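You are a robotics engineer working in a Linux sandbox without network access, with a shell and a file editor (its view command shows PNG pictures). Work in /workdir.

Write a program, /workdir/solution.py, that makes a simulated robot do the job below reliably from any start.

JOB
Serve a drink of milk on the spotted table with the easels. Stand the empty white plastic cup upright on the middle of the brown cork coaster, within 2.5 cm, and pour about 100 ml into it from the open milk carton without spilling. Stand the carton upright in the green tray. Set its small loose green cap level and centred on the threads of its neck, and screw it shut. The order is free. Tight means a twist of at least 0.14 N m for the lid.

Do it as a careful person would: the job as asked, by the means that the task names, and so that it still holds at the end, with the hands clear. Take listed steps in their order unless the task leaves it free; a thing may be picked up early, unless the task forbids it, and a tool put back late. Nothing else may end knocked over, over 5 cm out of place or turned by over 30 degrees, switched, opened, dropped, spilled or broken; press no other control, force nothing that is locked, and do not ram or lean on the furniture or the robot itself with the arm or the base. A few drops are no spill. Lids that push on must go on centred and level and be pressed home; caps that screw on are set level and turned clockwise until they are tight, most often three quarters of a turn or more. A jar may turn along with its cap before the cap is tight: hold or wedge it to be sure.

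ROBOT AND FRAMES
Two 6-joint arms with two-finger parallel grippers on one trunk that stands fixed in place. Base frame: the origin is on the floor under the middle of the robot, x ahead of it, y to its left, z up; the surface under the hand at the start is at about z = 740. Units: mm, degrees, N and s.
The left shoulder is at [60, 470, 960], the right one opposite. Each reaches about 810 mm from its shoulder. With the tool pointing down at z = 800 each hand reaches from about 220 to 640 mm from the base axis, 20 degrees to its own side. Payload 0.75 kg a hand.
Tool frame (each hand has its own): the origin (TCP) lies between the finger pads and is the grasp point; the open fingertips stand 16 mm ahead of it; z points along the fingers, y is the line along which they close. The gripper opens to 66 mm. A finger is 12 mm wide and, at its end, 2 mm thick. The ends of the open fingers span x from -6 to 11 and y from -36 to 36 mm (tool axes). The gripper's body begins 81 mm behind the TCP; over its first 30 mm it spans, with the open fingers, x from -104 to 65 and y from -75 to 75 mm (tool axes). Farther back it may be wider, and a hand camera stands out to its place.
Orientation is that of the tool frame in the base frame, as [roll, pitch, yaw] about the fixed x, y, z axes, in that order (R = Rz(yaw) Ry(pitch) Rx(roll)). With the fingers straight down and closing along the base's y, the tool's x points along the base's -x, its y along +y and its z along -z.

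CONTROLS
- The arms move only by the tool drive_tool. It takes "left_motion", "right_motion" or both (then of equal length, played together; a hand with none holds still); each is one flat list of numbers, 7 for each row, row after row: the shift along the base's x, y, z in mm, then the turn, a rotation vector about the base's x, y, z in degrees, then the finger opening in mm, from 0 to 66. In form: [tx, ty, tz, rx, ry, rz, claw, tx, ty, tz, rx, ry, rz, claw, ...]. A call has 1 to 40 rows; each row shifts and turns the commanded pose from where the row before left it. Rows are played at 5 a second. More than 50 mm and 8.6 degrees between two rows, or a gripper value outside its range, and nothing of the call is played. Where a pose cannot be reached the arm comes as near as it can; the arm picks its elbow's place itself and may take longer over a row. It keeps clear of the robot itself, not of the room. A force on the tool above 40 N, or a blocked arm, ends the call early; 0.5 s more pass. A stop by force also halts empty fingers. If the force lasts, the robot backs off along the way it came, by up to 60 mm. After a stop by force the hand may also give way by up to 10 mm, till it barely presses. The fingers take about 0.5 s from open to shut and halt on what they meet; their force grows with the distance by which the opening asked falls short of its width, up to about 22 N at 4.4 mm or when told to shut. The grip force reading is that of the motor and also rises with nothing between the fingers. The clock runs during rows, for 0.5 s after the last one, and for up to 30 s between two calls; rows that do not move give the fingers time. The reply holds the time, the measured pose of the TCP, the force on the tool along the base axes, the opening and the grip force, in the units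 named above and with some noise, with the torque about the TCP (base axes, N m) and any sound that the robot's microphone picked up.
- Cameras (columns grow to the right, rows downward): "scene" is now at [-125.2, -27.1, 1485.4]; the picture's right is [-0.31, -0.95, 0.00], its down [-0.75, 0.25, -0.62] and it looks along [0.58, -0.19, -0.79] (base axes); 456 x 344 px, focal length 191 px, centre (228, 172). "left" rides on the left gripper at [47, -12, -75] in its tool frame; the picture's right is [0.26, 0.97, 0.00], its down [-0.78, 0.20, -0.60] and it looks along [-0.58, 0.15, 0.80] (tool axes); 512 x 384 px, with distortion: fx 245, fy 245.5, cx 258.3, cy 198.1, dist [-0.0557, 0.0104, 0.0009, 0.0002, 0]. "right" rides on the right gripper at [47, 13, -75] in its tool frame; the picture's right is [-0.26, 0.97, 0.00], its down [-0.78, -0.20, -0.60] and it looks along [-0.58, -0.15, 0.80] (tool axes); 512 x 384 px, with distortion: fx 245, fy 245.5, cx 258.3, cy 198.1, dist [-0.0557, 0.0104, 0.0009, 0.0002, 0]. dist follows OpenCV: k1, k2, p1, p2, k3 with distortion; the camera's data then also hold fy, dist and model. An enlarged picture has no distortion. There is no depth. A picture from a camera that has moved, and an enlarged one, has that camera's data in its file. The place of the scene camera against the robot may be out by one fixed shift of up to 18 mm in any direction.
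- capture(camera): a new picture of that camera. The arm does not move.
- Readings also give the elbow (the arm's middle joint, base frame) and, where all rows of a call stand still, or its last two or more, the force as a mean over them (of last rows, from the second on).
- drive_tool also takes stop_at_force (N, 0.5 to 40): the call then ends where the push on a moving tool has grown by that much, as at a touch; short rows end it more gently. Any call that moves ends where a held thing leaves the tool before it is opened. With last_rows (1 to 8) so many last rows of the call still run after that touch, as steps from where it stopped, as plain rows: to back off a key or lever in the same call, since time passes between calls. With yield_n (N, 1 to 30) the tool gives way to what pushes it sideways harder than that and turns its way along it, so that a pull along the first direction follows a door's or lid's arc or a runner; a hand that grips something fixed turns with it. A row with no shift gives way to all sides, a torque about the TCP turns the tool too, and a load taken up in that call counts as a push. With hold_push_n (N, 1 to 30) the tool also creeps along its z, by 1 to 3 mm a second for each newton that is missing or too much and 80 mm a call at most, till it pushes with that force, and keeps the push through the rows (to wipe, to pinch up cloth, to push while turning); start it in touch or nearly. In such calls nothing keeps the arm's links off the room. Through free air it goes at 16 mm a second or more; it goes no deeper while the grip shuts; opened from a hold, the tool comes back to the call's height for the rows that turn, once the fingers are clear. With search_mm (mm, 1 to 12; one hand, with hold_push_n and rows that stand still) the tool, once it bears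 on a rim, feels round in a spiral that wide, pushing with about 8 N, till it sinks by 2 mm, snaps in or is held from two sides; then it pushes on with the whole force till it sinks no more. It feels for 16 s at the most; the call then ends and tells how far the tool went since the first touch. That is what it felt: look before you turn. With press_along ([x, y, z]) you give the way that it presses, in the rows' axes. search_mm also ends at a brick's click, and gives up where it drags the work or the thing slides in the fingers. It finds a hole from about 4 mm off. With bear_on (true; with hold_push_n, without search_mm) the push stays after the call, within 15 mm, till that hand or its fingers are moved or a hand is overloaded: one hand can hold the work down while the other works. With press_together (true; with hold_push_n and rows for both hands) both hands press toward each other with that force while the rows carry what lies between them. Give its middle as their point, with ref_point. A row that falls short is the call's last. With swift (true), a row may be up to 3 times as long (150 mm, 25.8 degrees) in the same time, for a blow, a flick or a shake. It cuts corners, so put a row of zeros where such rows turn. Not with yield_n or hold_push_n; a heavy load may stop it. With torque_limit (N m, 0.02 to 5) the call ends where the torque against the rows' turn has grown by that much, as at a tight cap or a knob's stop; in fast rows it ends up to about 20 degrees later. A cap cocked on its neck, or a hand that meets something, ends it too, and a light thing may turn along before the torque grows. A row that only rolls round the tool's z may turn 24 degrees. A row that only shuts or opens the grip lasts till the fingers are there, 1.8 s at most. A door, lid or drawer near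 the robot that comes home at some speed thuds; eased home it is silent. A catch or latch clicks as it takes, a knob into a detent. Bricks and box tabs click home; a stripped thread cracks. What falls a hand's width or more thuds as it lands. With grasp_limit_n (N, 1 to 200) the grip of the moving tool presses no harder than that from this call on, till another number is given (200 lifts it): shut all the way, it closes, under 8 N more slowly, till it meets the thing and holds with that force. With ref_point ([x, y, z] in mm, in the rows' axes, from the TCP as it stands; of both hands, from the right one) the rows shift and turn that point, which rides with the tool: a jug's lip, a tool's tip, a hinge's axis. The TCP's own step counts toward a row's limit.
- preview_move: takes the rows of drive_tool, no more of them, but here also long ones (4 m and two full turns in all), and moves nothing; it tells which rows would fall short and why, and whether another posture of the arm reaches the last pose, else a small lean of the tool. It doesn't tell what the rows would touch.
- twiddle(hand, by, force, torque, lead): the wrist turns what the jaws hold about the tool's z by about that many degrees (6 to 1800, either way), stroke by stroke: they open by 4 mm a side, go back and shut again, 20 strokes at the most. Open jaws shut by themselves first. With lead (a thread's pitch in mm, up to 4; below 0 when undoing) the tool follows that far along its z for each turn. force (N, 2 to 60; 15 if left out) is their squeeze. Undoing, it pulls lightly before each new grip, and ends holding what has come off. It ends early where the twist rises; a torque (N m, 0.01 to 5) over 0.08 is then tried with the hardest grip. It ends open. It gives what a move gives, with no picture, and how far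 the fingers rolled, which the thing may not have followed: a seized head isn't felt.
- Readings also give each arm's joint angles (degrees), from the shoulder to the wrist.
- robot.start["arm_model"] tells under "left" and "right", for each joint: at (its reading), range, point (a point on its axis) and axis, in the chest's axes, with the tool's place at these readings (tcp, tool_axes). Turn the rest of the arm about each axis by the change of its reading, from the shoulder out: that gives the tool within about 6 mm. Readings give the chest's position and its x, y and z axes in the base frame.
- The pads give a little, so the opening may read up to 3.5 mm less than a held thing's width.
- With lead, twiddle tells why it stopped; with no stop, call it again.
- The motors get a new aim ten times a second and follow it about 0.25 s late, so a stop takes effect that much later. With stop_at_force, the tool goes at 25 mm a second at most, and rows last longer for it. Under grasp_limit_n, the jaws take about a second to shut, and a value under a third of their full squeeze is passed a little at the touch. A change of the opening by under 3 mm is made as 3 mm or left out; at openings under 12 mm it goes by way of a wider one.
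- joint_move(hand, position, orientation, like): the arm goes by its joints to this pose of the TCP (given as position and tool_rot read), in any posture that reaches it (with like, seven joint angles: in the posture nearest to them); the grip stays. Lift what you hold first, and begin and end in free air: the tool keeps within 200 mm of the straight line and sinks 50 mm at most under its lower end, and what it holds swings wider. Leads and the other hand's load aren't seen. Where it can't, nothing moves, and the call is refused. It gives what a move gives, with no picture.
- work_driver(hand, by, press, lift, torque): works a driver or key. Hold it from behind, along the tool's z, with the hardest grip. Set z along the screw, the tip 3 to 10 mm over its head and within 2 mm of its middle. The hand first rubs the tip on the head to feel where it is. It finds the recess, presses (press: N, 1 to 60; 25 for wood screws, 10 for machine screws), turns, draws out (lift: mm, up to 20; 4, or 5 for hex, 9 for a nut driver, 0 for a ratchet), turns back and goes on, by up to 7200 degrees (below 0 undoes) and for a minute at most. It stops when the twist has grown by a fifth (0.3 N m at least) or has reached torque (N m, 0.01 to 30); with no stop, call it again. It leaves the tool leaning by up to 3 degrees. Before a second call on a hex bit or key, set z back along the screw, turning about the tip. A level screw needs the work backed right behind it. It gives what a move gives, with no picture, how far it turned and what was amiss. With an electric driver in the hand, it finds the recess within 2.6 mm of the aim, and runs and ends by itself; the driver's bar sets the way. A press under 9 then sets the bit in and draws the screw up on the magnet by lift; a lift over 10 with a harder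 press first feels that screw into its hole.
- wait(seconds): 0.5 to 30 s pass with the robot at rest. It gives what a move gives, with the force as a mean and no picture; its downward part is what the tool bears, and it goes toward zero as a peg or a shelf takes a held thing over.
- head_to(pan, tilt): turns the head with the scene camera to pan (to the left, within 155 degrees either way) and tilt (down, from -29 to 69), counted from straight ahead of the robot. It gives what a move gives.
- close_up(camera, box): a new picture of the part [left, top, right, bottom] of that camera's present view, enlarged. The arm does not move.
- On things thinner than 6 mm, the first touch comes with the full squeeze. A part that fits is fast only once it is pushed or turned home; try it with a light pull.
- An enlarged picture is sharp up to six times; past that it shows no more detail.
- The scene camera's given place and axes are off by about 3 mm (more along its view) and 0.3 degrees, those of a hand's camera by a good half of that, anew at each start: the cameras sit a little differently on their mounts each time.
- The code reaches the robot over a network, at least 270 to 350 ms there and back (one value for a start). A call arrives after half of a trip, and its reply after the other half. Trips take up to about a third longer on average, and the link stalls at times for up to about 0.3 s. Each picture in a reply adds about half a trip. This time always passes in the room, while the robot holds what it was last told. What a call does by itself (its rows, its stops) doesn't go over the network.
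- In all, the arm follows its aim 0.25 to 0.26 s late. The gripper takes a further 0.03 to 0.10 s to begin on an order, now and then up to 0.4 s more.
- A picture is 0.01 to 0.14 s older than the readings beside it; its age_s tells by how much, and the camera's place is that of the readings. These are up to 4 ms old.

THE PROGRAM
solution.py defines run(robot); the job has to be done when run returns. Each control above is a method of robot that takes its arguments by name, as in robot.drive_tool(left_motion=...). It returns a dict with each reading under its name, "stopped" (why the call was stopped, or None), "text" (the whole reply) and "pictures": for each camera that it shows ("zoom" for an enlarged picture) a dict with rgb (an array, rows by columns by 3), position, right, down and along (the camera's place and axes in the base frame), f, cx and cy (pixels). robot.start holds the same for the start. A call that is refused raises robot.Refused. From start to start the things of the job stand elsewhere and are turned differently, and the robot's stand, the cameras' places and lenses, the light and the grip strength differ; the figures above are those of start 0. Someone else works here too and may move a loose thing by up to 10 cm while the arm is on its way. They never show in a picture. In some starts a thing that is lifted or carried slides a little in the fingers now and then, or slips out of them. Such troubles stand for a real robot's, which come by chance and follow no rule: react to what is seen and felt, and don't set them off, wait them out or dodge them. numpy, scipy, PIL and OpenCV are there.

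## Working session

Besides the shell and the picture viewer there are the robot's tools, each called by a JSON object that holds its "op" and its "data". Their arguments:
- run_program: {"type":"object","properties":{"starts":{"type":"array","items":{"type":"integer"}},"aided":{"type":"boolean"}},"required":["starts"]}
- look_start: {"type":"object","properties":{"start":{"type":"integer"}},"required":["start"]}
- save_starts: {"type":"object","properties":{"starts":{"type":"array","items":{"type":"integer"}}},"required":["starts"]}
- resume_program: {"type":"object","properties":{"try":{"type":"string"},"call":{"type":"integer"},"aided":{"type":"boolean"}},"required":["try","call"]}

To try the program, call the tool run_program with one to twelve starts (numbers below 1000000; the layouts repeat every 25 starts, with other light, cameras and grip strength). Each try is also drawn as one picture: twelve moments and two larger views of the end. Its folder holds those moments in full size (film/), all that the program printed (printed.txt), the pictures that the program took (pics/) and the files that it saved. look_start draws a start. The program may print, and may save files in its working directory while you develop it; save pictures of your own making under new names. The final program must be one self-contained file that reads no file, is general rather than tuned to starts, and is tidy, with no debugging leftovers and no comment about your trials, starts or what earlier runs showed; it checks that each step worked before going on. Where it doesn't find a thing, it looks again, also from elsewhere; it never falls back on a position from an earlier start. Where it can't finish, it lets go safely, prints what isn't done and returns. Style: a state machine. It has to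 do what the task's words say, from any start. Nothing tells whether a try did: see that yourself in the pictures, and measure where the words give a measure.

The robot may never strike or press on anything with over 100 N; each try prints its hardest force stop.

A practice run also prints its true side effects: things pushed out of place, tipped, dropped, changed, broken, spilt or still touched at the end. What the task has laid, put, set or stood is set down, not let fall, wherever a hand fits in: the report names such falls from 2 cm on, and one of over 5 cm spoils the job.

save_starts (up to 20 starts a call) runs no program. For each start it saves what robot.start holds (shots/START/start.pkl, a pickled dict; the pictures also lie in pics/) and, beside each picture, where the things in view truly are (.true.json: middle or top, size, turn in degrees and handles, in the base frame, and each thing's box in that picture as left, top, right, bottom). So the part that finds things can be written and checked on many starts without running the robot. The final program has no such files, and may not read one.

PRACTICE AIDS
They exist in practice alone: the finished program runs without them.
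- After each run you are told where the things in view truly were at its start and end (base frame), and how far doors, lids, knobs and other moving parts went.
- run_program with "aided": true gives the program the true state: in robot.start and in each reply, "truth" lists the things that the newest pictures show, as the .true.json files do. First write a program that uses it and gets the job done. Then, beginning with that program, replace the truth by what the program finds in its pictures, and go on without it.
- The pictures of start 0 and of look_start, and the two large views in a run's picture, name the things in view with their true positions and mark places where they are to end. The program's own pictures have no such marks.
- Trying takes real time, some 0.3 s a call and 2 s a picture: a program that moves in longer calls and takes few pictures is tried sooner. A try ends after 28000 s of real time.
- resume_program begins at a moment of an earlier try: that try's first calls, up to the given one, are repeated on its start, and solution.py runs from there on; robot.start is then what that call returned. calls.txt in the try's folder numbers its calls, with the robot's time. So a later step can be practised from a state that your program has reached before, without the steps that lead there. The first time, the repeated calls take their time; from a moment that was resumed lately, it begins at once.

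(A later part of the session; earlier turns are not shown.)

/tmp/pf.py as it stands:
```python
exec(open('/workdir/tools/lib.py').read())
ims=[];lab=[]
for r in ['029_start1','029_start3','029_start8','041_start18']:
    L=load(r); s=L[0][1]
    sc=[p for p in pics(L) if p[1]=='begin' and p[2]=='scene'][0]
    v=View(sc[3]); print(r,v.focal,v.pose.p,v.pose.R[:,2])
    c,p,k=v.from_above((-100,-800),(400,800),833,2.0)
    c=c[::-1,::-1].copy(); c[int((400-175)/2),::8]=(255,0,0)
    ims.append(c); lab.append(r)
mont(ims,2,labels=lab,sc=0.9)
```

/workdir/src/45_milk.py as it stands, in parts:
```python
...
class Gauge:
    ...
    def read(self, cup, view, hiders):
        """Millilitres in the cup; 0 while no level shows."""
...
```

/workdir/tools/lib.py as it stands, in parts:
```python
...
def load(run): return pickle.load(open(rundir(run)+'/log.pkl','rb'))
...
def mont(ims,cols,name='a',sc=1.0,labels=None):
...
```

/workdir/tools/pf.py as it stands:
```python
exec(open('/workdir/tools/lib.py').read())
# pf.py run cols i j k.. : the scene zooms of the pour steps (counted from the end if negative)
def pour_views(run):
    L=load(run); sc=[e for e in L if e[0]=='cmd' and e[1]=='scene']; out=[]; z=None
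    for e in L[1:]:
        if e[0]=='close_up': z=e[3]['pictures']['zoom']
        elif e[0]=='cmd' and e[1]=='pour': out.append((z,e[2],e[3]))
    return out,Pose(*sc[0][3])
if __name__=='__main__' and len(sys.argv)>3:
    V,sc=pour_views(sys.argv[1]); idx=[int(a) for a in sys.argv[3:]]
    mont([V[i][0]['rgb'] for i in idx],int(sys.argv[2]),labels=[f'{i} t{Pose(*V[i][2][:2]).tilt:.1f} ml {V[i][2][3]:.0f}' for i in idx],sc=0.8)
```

View /workdir/runs/055_start2010/film.png

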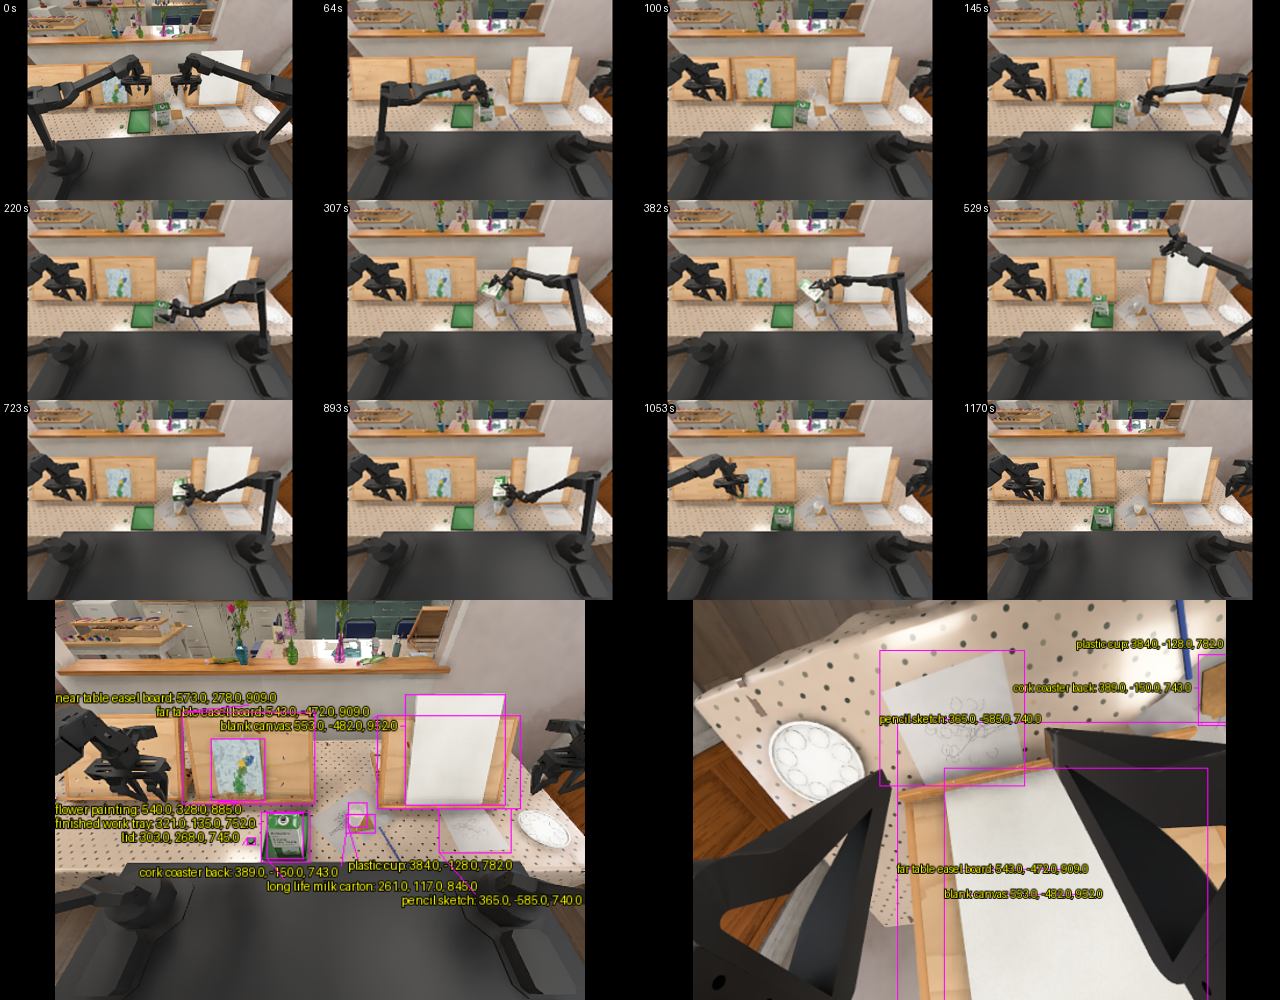

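```bash
cd /workdir && cat > /tmp/v.py <<'E'
exec(open('/workdir/tools/lib.py').read())
L=load('055_start2010')
n=0;ims=[];lab=[]
for e in L[1:]:
    if e[0]=='cmd': continue
    n+=1
    if e[0]=='close_up' and n in (254,284,287,307,308,309,310,311,312,337,683):
        ims.append(e[3]['pictures']['zoom']['rgb']);lab.append(n)
mont(ims,4,labels=lab,sc=0.8)
E
python /tmp/v.py; awk -F'[][ ]' '$2>=306 && $2<=340' runs/055_start2010/debug.txt | grep -v "refit\|CARTON g" | cut -c1-200 | head -60
```

```text
[306 511]   fit CARTON confirm sh 0.87 d [-2.6  3.2  0.   0.  -0.   0.4] mid [351.4 136.  845.8] 90 0 true None
[307 511]   fit CUP confirm sh 0.09 d [-2.6 -1.6 -0.   0.  -0.   0.4] mid [ 376.2 -158.3  785.5] -29 0 true None
[309 511]   search cup (array([ 381.8, -136.1,  740. ]), np.float64(0.73))
[310 511]   fit CUP confirm sh 0.77 d [-3.6  1.2 -0.   0.  -0.   0.6] mid [ 378.2 -134.9  785.5] 1 0 true None
[310 511]   in_sight tray 0.8
[311 511]   fit TRAY confirm sh 0.64 d [ 0.1  0.6 -0.  -0.   0.   0.6] mid [338.5 132.8 752.5] 1 0 true None
[311 511]   in_sight coaster 0.63
[312 511]   fit COASTER confirm sh 0.72 d [ 4.9 -0.6  0.  -0.  -0.  11. ] mid [ 385.7 -158.1  742. ] 12 0 true None
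[313 511]   fit CAP confirm sh 1.00 d [ 0.  -0.   0.   0.  -0.   0.2] mid [295.8 262.5 745.5] 0 0 true None
[313 511] == take_carton cpu 81
[313 511]   pick right SIDE_GRASPS[2] yaw 90 merit 11 [ 55.4  53.1  68.1 -94.8 -30.   76.9]
[316 530]   jump r [ 23.5   6.5  88.9 -51.3  16.5  29.4] -> [ 28.1  12.   88.2 -57.9   7.4  35.9]
[317 532]   jump r [ 27.7  10.8  88.6 -57.2   7.4  35.6] -> [ 41.7  30.   86.8 -74.  -17.   51.9]
[319 536]   sight right False [ 0.8  0.4 -0.2 -0.  -0.1 -0.1]
[320 536]   fit CARTON confirm sh 0.89 d [ 0.  -0.   0.   0.  -0.   0.1] mid [351.4 136.  845.8] 90 0 true None
[322 540]   sight right False [ 0.4  0.3 -0.4 -0.1 -0.1 -0.1]
[322 540]   fit CARTON_BODY aim sh 0.88 d [ 2.  -0.8  6.   0.   0.   0.8] mid [353.4 135.2 851.7] 91 0 true None
[322 540]   aimed [-0.8 -2.   6. ]
[326 548]   go r [354.5  66.2 862. ] gap [ 0.9  0.3  0.6  0.1 -0.  -0. ] calls 4 open 66.0 F [ 4.1  4.1 -2.3]
[327 548]   sight right False [ 0.4  0.5 -0.5 -0.  -0.1  0. ]
[327 548]   fit CARTON_BODY aim sh 0.88 d [ 0.4  0.5 -0.2  0.   0.  -0.4] mid [353.8 135.7 851.5] 90 0 true None
[327 548]   aimed [ 0.5 -0.3 -0.2]
[328 552]   go r [354.2  88.4 856.5] gap [-0.5 -0.7 -1.4 -0.2 -0.  -0.1] calls 1 open 66.0 F [ 0.3  2.2 -0.5]
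[329 552]   sight right False [ 0.5  0.6  0.  -0.  -0.1 -0. ]
[329 552]   fit CARTON_BODY aim sh 0.74 d [-0.2 -0.5  1.2  0.  -0.   0.1] mid [353.6 135.1 852.7] 91 0 true None
[329 552]   aimed [-0.5  0.1  1.3]
[330 556]   go r [353.7 128.2 848. ] gap [-0.2 -0.1 -2.5 -0.1  0.2  0. ] calls 1 open 66.0 F [0.7 0.2 1.1]
[331 557]   grip r (0, 200) 60.2 22.6 moved [-0.4 -0.2 -0.6]
[331 557]   in_sight carton 0.78
[332 557]   fit CARTON confirm sh 0.92 d [ 0.4  0.2  0.   0.  -0.   0.1] mid [351.8 136.1 845.8] 90 0 true None
[332 557] == pour cpu 88
[332 557]   carry merit 9 SLIDE [array([251.5, 102.9, 852.8]), array([251.5, 102.9, 946.9]), array([367.4, -28.8, 937. ]), array([ 483.4, -160.5,  927.2])] q [ 55.   52.3  67.8 -97.  -30.8  78.8] burd
[333 564]   go r [251.5 102.9 852.8] gap [-3.3  0.9  2.9  0.1 -0.   0.4] calls 1 open 60.2 F [ 9.4 14.1 -9.7]
[335 570]   go r [251.5 102.9 946.9] gap [ 0.6  0.3  2.  -0.1 -0.2 -0.1] calls 2 open 60.2 F [ 2.6  8.6 -6.1]
[336 570]   fit CARTON_BODY loadpou sh 0.27 d [-0.1  0.2  0.   0.5  0.  -0. ] mid [251.4 109.9 947.7] 91 1 true None
[337 570]   LEARN [ 0.   0.  -9.3] [0. 0. 0.]
[337 570]   LOAD carton slide 11.1 SLID tilt 0 [251.4 110.6 938.4] None
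[338 578]   go r [ 483.4 -160.5  936.5] gap [ 2.6  0.4 -2.4  0.6  0.2 -0.5] calls 1 open 60.2 F [-1.8  1.2 -7. ]
[339 578]   fit CARTON_BODY loadpou sh 0.32 d [-0.   0.2 -0.2  0.2  0.1  0.5] mid [ 488.5 -155.7  934.5] 87 66 true None
[340 578]   LEARN [0.  0.  9.3] [-0. -0. -0.]
[340 578]   ALIGN [-1.1 -0.8 -2.2]
[340 578]   LOAD carton slide 1.9  tilt 66 [ 479.1 -154.3  936. ] None
```

View /workdir/view/a.png

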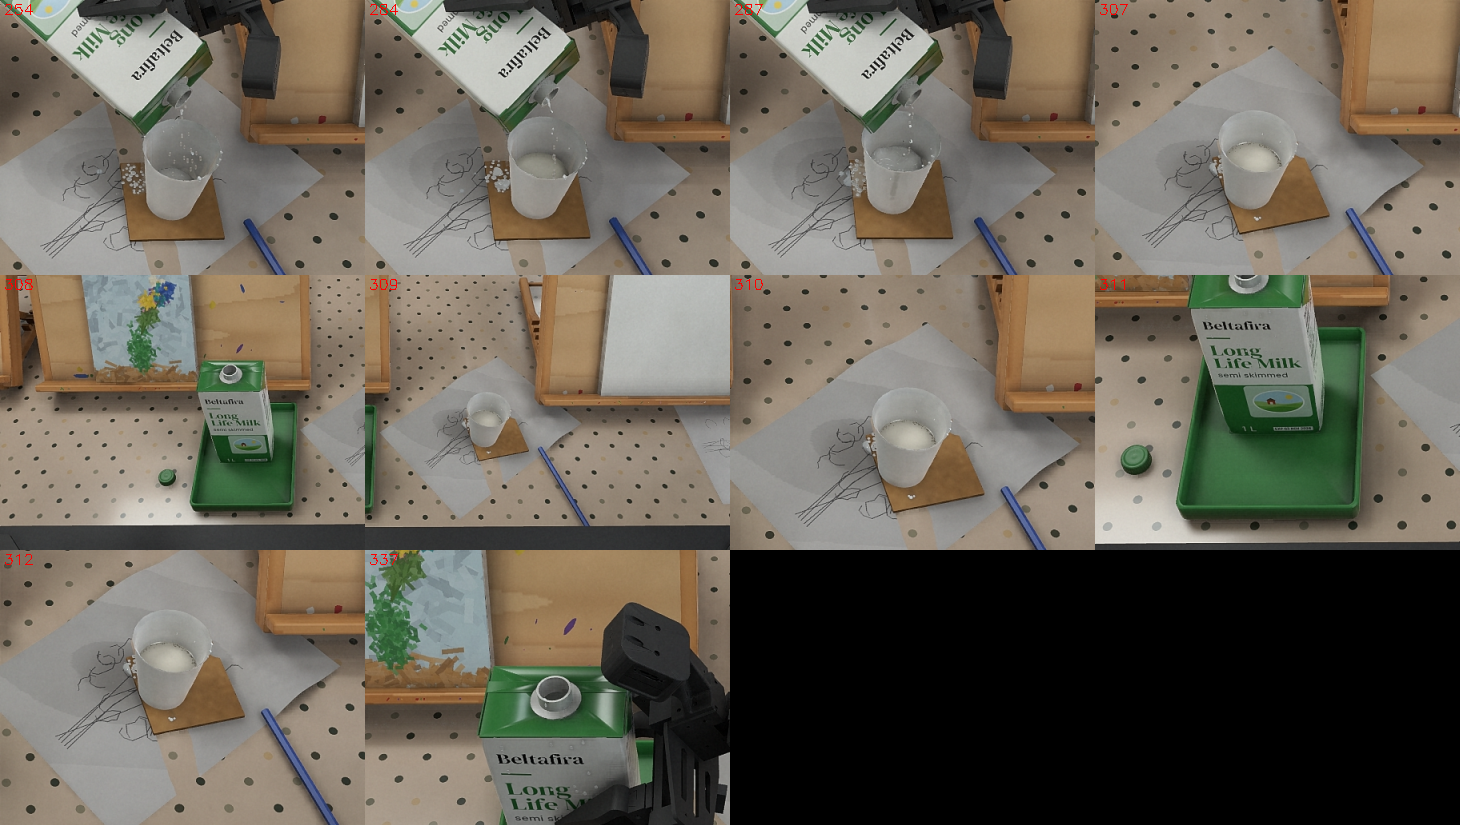

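```bash
cd /workdir && cat > /tmp/v.py <<'E'
__name__='x'
exec(open('/workdir/tools/pf.py').read())
import re
ims=[];lab=[]
for d in sorted(glob.glob('runs/055_*')):
    r=d.split('/')[1]
    V,sc=pour_views(r)
    s=re.findall(r'pour (h\d+ s-?\d+)',open(d+'/printed.txt').read())
    ims.append(V[-1][0]['rgb'][90:,60:400]);lab.append(r[9:]+' '+' '.join(s))
mont(ims,4,labels=lab,sc=1.1)
E
python /tmp/v.py; grep -h "pour Pour" runs/055_start2010/debug.txt | cut -c1-150
```

```text
[135 302]   pour Pour(merit=np.float64(7.047972183279555), bonus=np.float64(3.8534732693329943), heading=220, side=60, ready=array([  26.8,   45.3,   
[341 578]   pour Pour(merit=np.float64(8.128885082219426), bonus=np.float64(5.446545463330471), heading=170, side=75, ready=array([ 26.8,  25.9, 114.5
```

View /workdir/view/a.png

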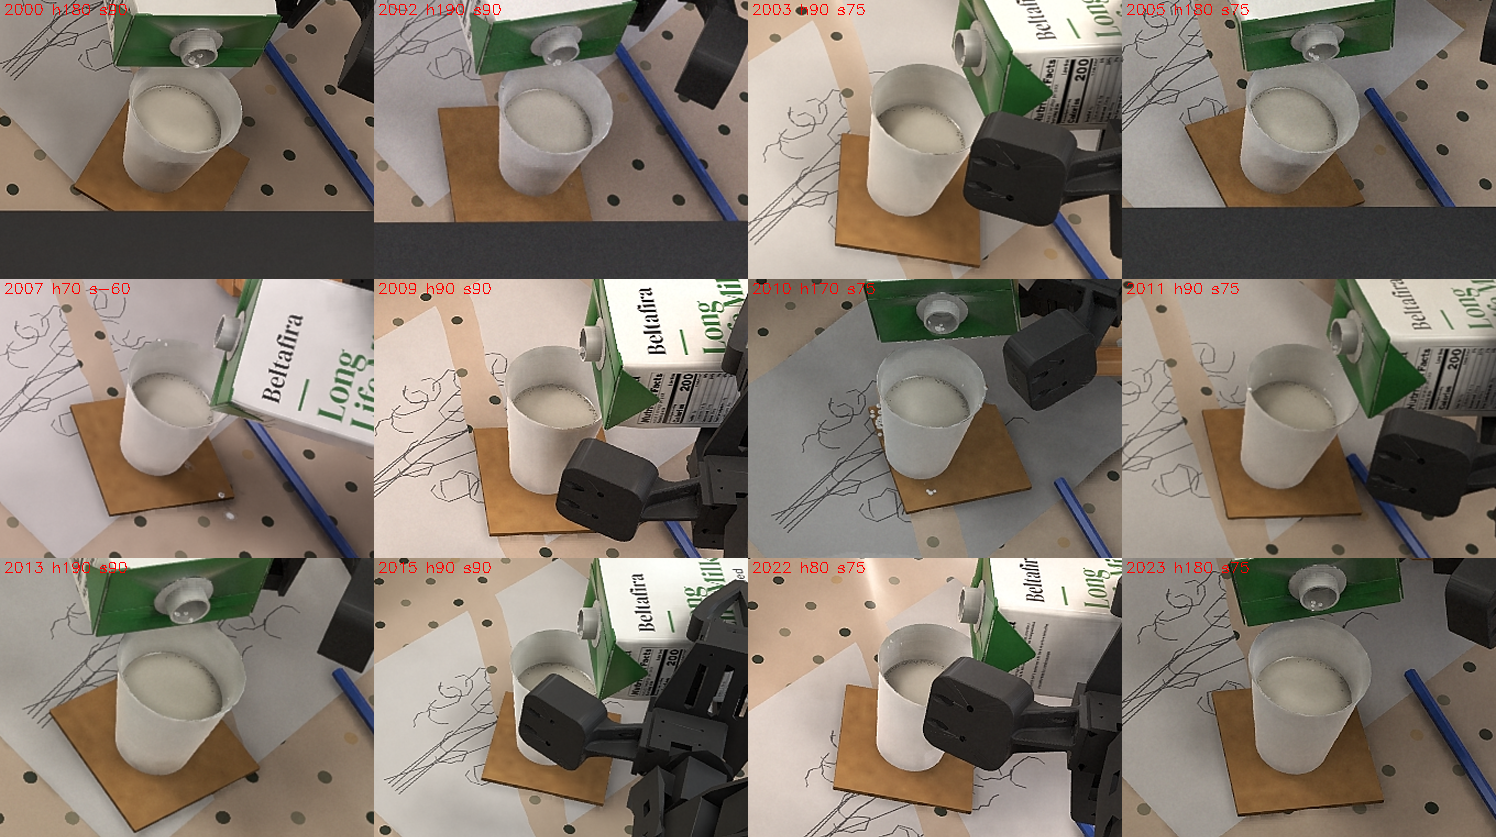

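```bash
cd /workdir && for d in runs/055_*; do echo -n "${d:14} "; grep "fit CUP confirm\|fit COASTER confirm" $d/debug.txt | tail -2 | sed 's/.*fit \(\w*\) confirm sh \([0-9.]*\).*mid \[\(.*\)\] .*/\1 \2 \3/' | tr '\n' ' '; echo; done; grep -n "CUP\|COASTER\|==" runs/055_start2002/debug.txt | cut -c1-170 | head -50
```

```text
2000 CUP 0.89  249.1 -230.6  785.5 COASTER 0.61  242.4 -234.5  742.  
2002 CUP 0.90  260.8 -185.4  785.5 COASTER 0.64  262.6 -171.9  742.  
2003 CUP 0.83  407.7 -240.3  785.5 COASTER 0.97  400.5 -243.7  742.  
2005 CUP 0.80  258.3 -235.7  785.5 COASTER 0.59  259.6 -235.4  742.  
2007 CUP 0.85  318.1 -261.   785.5 COASTER 0.98  316.4 -258.9  742.  
2009 CUP 0.87  468.3 -157.4  785.5 COASTER 0.95  460.  -159.6  742.  
2010 COASTER 0.72  385.7 -158.1  742.  CUP 0.75  378.2 -134.7  785.5 
2011 CUP 0.76  399.1 -263.7  785.5 COASTER 1.00  400.2 -267.9  742.  
2013 CUP 0.87  305.9 -204.   785.5 COASTER 0.93  307.8 -204.9  742.  
2015 CUP 0.91  513.6 -149.5  785.5 COASTER 0.96  510.3 -153.9  742.  
2022 CUP 0.92  431.2 -219.9  785.5 COASTER 0.96  429.9 -217.5  742.  
2023 CUP 0.80  351.8 -145.   785.5 COASTER 0.94  350.6 -147.   742.  
1:[0 0] == begin cpu 1
13:[10 7]   fit CUP confirm sh 0.92 d [ 0.  -0.  -0.   0.  -0.   1.5] mid [ 408.5 -157.4  781.5] 2 0 true None
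17:[12 7]   fit COASTER confirm sh 0.75 d [ 0.2 -0.3  0.  -0.   0.  -0. ] mid [ 262.8 -172.6  742. ] 2 0 true None
20:[13 7] == stage_carton cpu 8
38:[28 62] == set_carton cpu 24
61:[37 84] == let_go cpu 25
65:[40 90] == survey cpu 25
67:[44 100]   fit CUP confirm sh 0.92 d [-0.1  0.  -0.   0.  -0.  -1.1] mid [ 408.4 -157.4  781.5] 1 0 true None
71:[46 100]   fit COASTER confirm sh 0.81 d [-0.1 -0.1  0.  -0.  -0.  -0. ] mid [ 262.7 -172.7  742. ] 2 0 true None
73:[47 100] == take_cup cpu 25
74:[47 100]   pick right EMPTY_CUP_GRASPS[4] yaw -59 merit 25 [ 46.9  27.4 103.5 -15.8  46.8 -62.7]
76:[50 110]   fit CUP confirm sh 0.88 d [-0.2  0.1 -0.  -0.  -0.  -1.7] mid [ 408.3 -157.3  781.5] -1 0 true None
78:[52 113]   fit CUP aim sh 0.64 d [-0.7  0.6  0.   0.   0.   0. ] mid [ 407.8 -156.8  781.5] -59 0 true None
81:[54 117]   fit CUP aim sh 0.71 d [-0.   0.2  0.   0.   0.  -0. ] mid [ 407.8 -156.6  781.5] -59 0 true None
84:[56 124] == set_cup cpu 27
86:[57 124]   fit COASTER confirm sh 0.94 d [ 0.1  0.2  0.  -0.   0.   0. ] mid [ 262.7 -172.5  742. ] 2 0 true None
89:[59 128]   fit CUP g sh 0.59 d [ 0.9 -0.5 -5.1 -1.8 -0.6 -0. ] mid [ 407.6 -153.1  799.7] -59 2 true None
90:[59 128]   fit CUP g sh 0.59 d [ 0.9 -0.4  0.8 -1.8 -0.6 -0. ] mid [ 407.6 -153.   799.6] -59 2 true None
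91:[59 128]   fit CUP g sh 0.58 d [ 0.9 -0.4  7.7 -1.8 -0.6 -0. ] mid [ 407.7 -153.   799.5] -59 2 true None
92:[59 128]   fit CUP g sh 0.60 d [ 1.3  0.9  1.  -2.9  0.8 -0. ] mid [ 409.1 -150.8  785.8] -59 3 true None
93:[59 128]   fit CUP g sh 0.51 d [-0.5  1.5 -2.5 -2.7 -0.1 -0. ] mid [ 406.6 -150.3  773.3] -59 2 true None
97:[61 134]   fit CUP g sh 0.64 d [ 0.9  1.3 -1.6 -0.5 -0.6 -0. ] mid [ 261.2 -171.2  803.4] -19 3 true None
101:[62 134]   fit COASTER confirm sh 0.48 d [-0.1  0.6  0.  -0.  -0.  -0.2] mid [ 262.6 -171.8  742. ] 2 0 true None
106:[65 141] == let_go cpu 28
110:[68 147] == survey cpu 28
112:[71 155]   fit CUP confirm sh 0.21 d [ 0.8 -2.3 -0.   0.  -0.  -0.4] mid [ 264.4 -176.5  785.5] -20 0 true None
114:[74 155]   fit CUP confirm sh 0.86 d [-1.9  0.9  0.   0.  -0.   1.6] mid [ 260.9 -185.4  785.5] 2 0 true None
118:[76 155]   fit COASTER confirm sh 0.58 d [ 0.4 -0.2  0.  -0.   0.   0.6] mid [ 263. -172.  742.] 3 0 true None
120:[77 155] == take_carton cpu 30
141:[93 195] == pour cpu 36
157:[101 209]   fit CUP confirm sh 0.93 d [-0.  -0.1  0.   0.   0.   0.8] mid [ 260.9 -185.4  785.5] 3 0 true None
491:[267 384] == take_cap cpu 45
503:[279 405] == stand_carton cpu 46
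532:[296 440] == seat_cap cpu 48
559:[317 470] == screw_cap cpu 50
576:[333 507] == let_go cpu 50
583:[339 520] == survey cpu 50
586:[347 542]   fit CUP confirm sh 0.90 d [ 0.  -0.1  0.   0.   0.   1.2] mid [ 260.8 -185.4  785.5] 4 0 true None
590:[349 542]   fit COASTER confirm sh 0.64 d [-0.4  0.1  0.  -0.   0.   0.1] mid [ 262.6 -171.9  742. ] 3 0 true None
591:[350 542] == wind_up cpu 52
```

```bash
cd /workdir && sed -n 84,112p runs/055_start2002/debug.txt | cut -c1-170; ls runs/055_start2002/pics | sed -n 30,60p | tr '\n' ' '; cat tools/fr.py
```

```text
[56 124] == set_cup cpu 27
[56 124]   in_sight coaster 0.73
[57 124]   fit COASTER confirm sh 0.94 d [ 0.1  0.2  0.  -0.   0.   0. ] mid [ 262.7 -172.5  742. ] 2 0 true None
[57 124]   carry merit 18  [array([ 377.8, -171. ,  829.4]), array([ 313.4, -186.9,  829.4]), array([ 249. , -202.7,  829.4])] q [ 47.   27.4 103.2 -15.7  47.3 -62.5] bur
[58 128]   go r [ 377.8 -171.   829.4] gap [-0.7 -2.9 -1.3 -0.5  0.3 -0.1] calls 1 open 3.6 F [5.5 8.6 0. ]
[59 128]   fit CUP g sh 0.59 d [ 0.9 -0.5 -5.1 -1.8 -0.6 -0. ] mid [ 407.6 -153.1  799.7] -59 2 true None
[59 128]   fit CUP g sh 0.59 d [ 0.9 -0.4  0.8 -1.8 -0.6 -0. ] mid [ 407.6 -153.   799.6] -59 2 true None
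[59 128]   fit CUP g sh 0.58 d [ 0.9 -0.4  7.7 -1.8 -0.6 -0. ] mid [ 407.7 -153.   799.5] -59 2 true None
[59 128]   fit CUP g sh 0.60 d [ 1.3  0.9  1.  -2.9  0.8 -0. ] mid [ 409.1 -150.8  785.8] -59 3 true None
[59 128]   fit CUP g sh 0.51 d [-0.5  1.5 -2.5 -2.7 -0.1 -0. ] mid [ 406.6 -150.3  773.3] -59 2 true None
[59 128]   LEARN [-1.5  1.  -4.9] [ 0.4  1.9 -0. ]
[59 128]   LOAD cup slide 5.3  tilt 2 [ 407.6 -153.1  799.7] None
[60 134]   go r [ 249.  -202.7  834.3] gap [ 0.6 -0.1 -1.9 -0.2  0.1 -0.2] calls 1 open 3.6 F [0.8 3.3 0.8]
[61 134]   fit CUP g sh 0.64 d [ 0.9  1.3 -1.6 -0.5 -0.6 -0. ] mid [ 261.2 -171.2  803.4] -19 3 true None
[61 134]   LEARN [-0.6  1.9 -1.4] [0.3 0.7 0. ]
[61 134]   LOAD cup slide 6.7  tilt 3 [ 261.2 -171.2  803.4] None
[61 134]   in_sight coaster 0.37
[62 134]   fit COASTER confirm sh 0.48 d [-0.1  0.6  0.  -0.  -0.  -0.2] mid [ 262.6 -171.8  742. ] 2 0 true None
[63 137]   go r [ 250.1 -206.2  826.7] gap [ 1.1  1.1  2.6  0.5 -0.3 -0.1] calls 1 open 3.6 F [-2.8 -1.4 -6.3]
[64 139]   go r [ 250.1 -206.2  817.2] gap [-0.7  1.2  1.7  0.4 -0.1 -0. ] calls 1 open 3.6 F [-0.1  3.3  7.2]
[65 141]   relax [ 0.1  0.1  0.1 -0.  -0.1 -0.1]
[65 141]   set [ 0.8 -1.7 -2.4] None
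[65 141] == let_go cpu 28
[66 142]   relax [ 0.2  0.4  0.1  0.1 -0.   0. ]
[67 144]   grip r (32,) 31.7 0.1 moved [-0.1  0.6  0.2]
[68 147]   go r [ 241.6 -210.8  872.8] gap [-0.5 -2.1 -2.2 -0.4  0.2 -0.1] calls 1 open 31.7 F [-2.2 -1.8 -2.6]
[68 147] == survey cpu 28
[70 155]   fit CARTON confirm sh 0.92 d [-0.  0.  0.  0. -0.  0.] mid [308.6  84.4 845.8] 75 0 true None
[71 155]   fit CUP confirm sh 0.21 d [ 0.8 -2.3 -0.   0.  -0.  -0.4] mid [ 264.4 -176.5  785.5] -20 0 true None
020_zoom.png 023_right.json 023_right.png 026_right.json 026_right.png 029_right.json 029_right.png 032_right.json 032_right.png 039_right.json 039_right.png 042_right.json 042_right.png 043_zoom.json 043_zoom.png 055_zoom.json 055_zoom.png 056_zoom.json 056_zoom.png 058_zoom.json 058_zoom.png 059_zoom.json 059_zoom.png 060_zoom.json 060_zoom.png 063_right.json 063_right.png 064_zoom.json 064_zoom.png 066_right.json 066_right.png exec(open('/workdir/tools/lib.py').read())
L=load(sys.argv[1]); a,b=int(sys.argv[2]),int(sys.argv[3]); n=0; ims=[];lab=[]
for e in L[1:]:
    if e[0]=='cmd': continue
    n+=1
    if a<=n<=b:
        for c,p in e[3].get('pictures',{}).items():
            if len(sys.argv)<6 or c in sys.argv[5].split(','): ims.append(cv2.resize(p['rgb'],(456,344))); lab.append(f'{n} {c}')
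mont(ims,int(sys.argv[4]),labels=lab)
```

```bash
cd /workdir && python tools/fr.py 055_start2002 62 71 4 right,zoom
```

```text
(no output)
```

View /workdir/view/a.png

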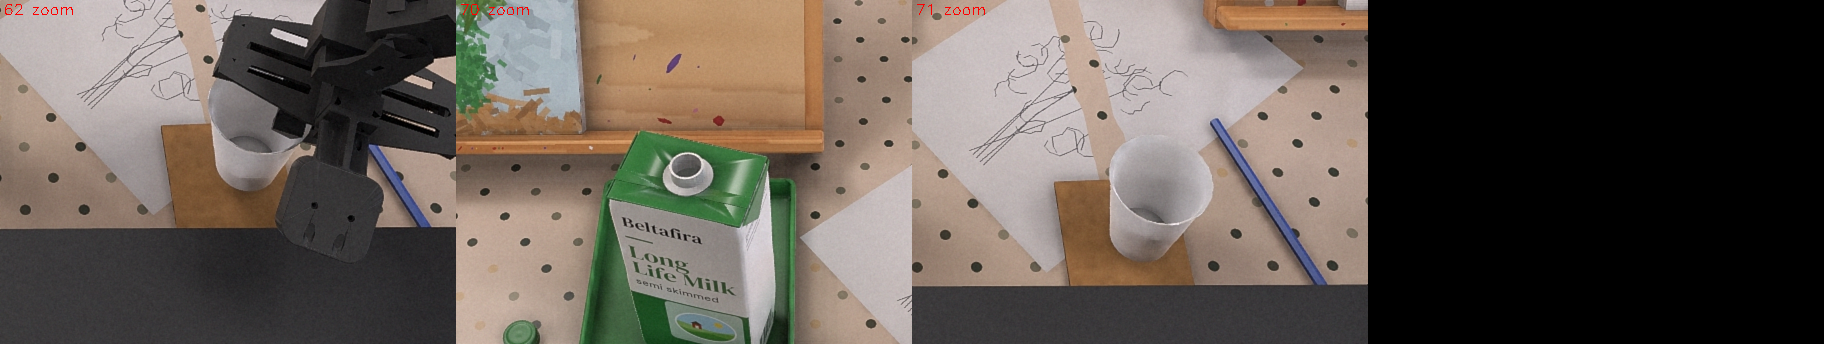

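```bash
cd /workdir && for d in runs/055_* runs/050_* runs/048_*; do echo -n "${d:5} cap: "; grep "LOAD cap" $d/debug.txt | sed 's/.*slide \([-0-9.]*\).*/\1/' | tr '\n' ' '; echo -n " | cup: "; grep "LOAD cup" $d/debug.txt | sed 's/.*slide \([-0-9.]*\).*/\1/' | tr '\n' ' '; echo -n " | carton: "; grep "LOAD carton" $d/debug.txt | sed 's/.*slide \([-0-9.]*\).*/\1/' | tr '\n' ' '; echo; done; cat tools/ed.py tools/r.sh tools/b.sh tools/cp.py
```

```text
055_start2000 cap: 0.7 0.7 2.3 0.5  | cup: -0.7 -0.7  | carton: -0.3 -0.3 5.3 5.3 5.3 5.3 
055_start2002 cap: 0.1 0.1 0.1 -2.8  | cup: 5.3 6.7  | carton: -0.7 0.1 7.6 10.9 8.9 13.2 
055_start2003 cap: 0.5 2.3 2.3 -0.0  | cup: -3.4 -3.4  | carton: 0.5 0.5 14.6 7.0 4.6 6.9 6.9 
055_start2005 cap: 0.4 2.3 2.3 0.2  | cup: -1.4 -1.4  | carton: -0.4 -0.4 6.7 6.7 6.7 6.7 
055_start2007 cap: 0.1 0.1 1.1 1.1  | cup: -2.3 -2.3  | carton: 1.7 1.7 5.3 1.7 1.7 10.4 
055_start2009 cap: -0.5 -0.5 1.4 1.4  | cup: -1.4 -1.4  | carton: 6.4 6.4 7.6 7.6 10.4 14.6 
055_start2010 cap: 3.4 9.5 9.5 9.5 9.5 9.5 9.5 9.5 9.5 9.5 9.5 9.5 9.5 7.7  | cup: -3.8 -3.6  | carton: -0.6 -0.6 14.1 4.0 1.4 1.4 11.2 11.1 1.9 4.0 13.4 
055_start2011 cap: 0.3 0.3 0.3 0.3  | cup: 2.9 2.9  | carton: -0.3 -0.3 6.3 6.3 1.1 1.1 
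055_start2013 cap: -0.3 -0.3 -0.3 -0.3  | cup: -0.9 -0.9  | carton: 1.5 1.5 0.0 0.0 3.5 6.1 15.6 -0.2 
055_start2015 cap: 0.3 0.3 0.3 0.3 0.3 0.3  | cup: -1.3 -1.3  | carton: 10.9 13.3 8.4 10.6 10.7 10.4 
055_start2022 cap: 0.9 0.9 0.9 0.9  | cup: -1.6 -1.6  | carton: -0.7 -0.4 7.1 3.6 3.0 3.0 
055_start2023 cap: 0.5 0.5 0.5 3.4  | cup: -2.2 -2.2  | carton: 4.1 4.0 1.4 6.5 
050_start1001 cap: 0.7 0.7 0.7 -1.8  | cup: -4.1 -4.1  | carton: 8.4 8.4 9.8 19.3 
050_start1004 cap: -0.5 0.7 0.7 0.7  | cup: 4.4 8.7  | carton: -1.1 -1.1 7.8 7.8 7.8 7.8 
050_start1006 cap: -0.1 -0.1 -0.1 -0.1  | cup: -2.4 -2.4  | carton: 3.2 -0.6 5.4 5.4 5.4 3.3 
050_start1009 cap: 0.5 0.5 0.5 0.5  | cup: -3.1 -3.1  | carton: -0.2 -0.2 3.0 5.0 5.0 1.1 
050_start1010 cap: 0.3 2.5 2.5 -0.2  | cup: 1.1 1.1  | carton: 1.2 1.2 7.5 17.1 17.1 7.8 6.4 15.6 15.6 7.7 8.7 12.3 12.3 12.3 12.3 12.3 12.3 5.8 
050_start1011 cap: 0.1 1.8 1.8 2.6  | cup: 2.2 2.2  | carton: 1.1 1.1 13.3 8.6 8.6 8.6 
050_start1012 cap: 0.5 2.6 2.6 0.6  | cup: -1.1 -1.1  | carton: 3.4 3.4 7.6 7.6 7.6 7.6 
050_start1013 cap: -0.4 2.7 2.7 5.3 5.3 5.3 5.3 5.3  | cup: -0.8 -0.8  | carton: 0.8 0.8 -0.3 5.0 15.6 15.6 15.6 15.6 
050_start1015 cap:  | cup:  | carton: 
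050_start1017 cap: -0.2 -0.2 1.7 -0.1  | cup: 0.1 0.1  | carton: 2.0 2.0 6.1 6.1 6.1 6.1 
050_start1020 cap: 0.2 0.2 0.2 0.2  | cup: -0.1 -0.1  | carton: -0.3 -0.3 6.2 2.3 4.4 0.9 
050_start1022 cap: 0.6 0.6 0.6 0.6  | cup: -1.1 -0.8  | carton: 1.6 -0.1 70.2 27.4 41.8 3.9 3.9 6.8 11.3 
048_start200 cap: 1.3 4.5 6.9 6.9  | cup: -1.5 -1.5  | carton: 0.4 0.4 5.7 5.7 7.9 14.7 
048_start202 cap:  | cup: 3.2 3.2  | carton: 23.9 31.8 7.8 8.0 5.4 57.9 57.9 57.9 
048_start203 cap: -0.6 -0.6 -0.6 -0.6  | cup: -2.1 -2.1  | carton: -0.1 0.3 10.2 8.1 8.1 8.1 
048_start205 cap: -0.3 -0.3 -0.3 -0.3  | cup: -1.1 -1.1  | carton: 0.8 0.8 4.6 4.6 4.6 6.8 
048_start207 cap: -0.4 -0.4 -0.4 -0.4  | cup: 0.8 0.8  | carton: 0.8 0.8 5.6 1.0 4.0 20.0 
048_start208 cap: 0.2 4.9 4.9 4.9  | cup: 2.5 2.5  | carton: -0.2 -0.2 8.8 11.2 5.7 2.2 
048_start214 cap: 1.2 3.5 3.5 0.8  | cup: 0.4 0.4  | carton: 0.0 0.0 5.1 3.3 3.3 8.0 
048_start216 cap: -0.2 -0.2 -0.2 2.0 2.0 -0.4  | cup: -1.1 -1.1  | carton: 3.7 -0.1 -0.1 -0.1 3.9 3.9 
048_start218 cap: 0.8 0.8 0.8 12.1  | cup: -4.3 -3.2  | carton: 0.4 0.4 6.1 2.6 2.6 2.6 
048_start219 cap: -0.6 4.0 4.0 2.0  | cup: -2.1 -2.1  | carton: -0.6 -0.6 3.4 3.6 3.6 6.2 
048_start221 cap: 0.1 0.1 0.1 0.1  | cup: -2.8 -2.8  | carton: -0.4 -0.4 4.3 9.8 7.8 9.9 
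048_start224 cap: -0.1 -0.1 -0.1 -0.1  | cup: 3.1 2.8  | carton: -1.4 -1.4 10.5 6.8 6.9 6.9 
def sub(p,a,b,n=1):
    p='/workdir/'+p; s=open(p).read(); assert a in s,(p,a); assert n==0 or s.count(a)==n,(p,a,s.count(a)); open(p,'w').write(s.replace(a,b))
G,C,T,A,RM,M,P,S,J,DV=['src/10_geometry.py','src/20_cameras.py','src/25_things.py','src/30_arm.py','src/40_room.py','src/45_milk.py','src/50_plan.py','src/60_skills.py','src/70_job.py','exp/dev.py']
def between(p,a,b,new):
    s=open('/workdir/'+p).read(); i=s.index(a); j=s.index(b,i+1) if b else len(s); open('/workdir/'+p,'w').write(s[:i]+new+s[j:])
#!/bin/bash
# r.sh checkpoint.pkl files... : build with embedded checkpoint
cp=$1; shift; /workdir/tools/b.sh "$@"
python -c "
import zlib,base64; print('RESUME=',base64.b64encode(zlib.compress(open('$cp','rb').read())))" >> /workdir/solution.py
#!/bin/bash
cd /workdir; cat src/[0-8]*.py exp/dev.py "$@" > solution.py
python -c "
import runpy; d=runpy.run_path('solution.py'); assert 'run' in d and 'main' in d; print('built')"
exec(open('/workdir/tools/lib.py').read())
class _Rb: Refused=RuntimeError
def checkpoint(path):
    class U(pickle.Unpickler):
        def persistent_load(s,k): return _Rb() if k=='ROBOT' else eval(k)
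        def find_class(s,m,n): return globals()[n] if n in globals() and m not in ('builtins','collections') and not m.startswith('numpy') else super().find_class(m,n)
    return U(open(path,'rb')).load()[2]
def limit(room,arm,path,opening,near=()):
    out={}
    for name in room.boxes:
        r=copy.copy(room); r.boxes={name:room.boxes[name]}
        out[name]=r.gaps(arm,path,opening,near=near).min()
    out['ease']=2*arm.ease(path)
    return ' '.join(f'{k}={v:.0f}' for k,v in sorted(out.items(),key=lambda x:x[1])[:3])
```

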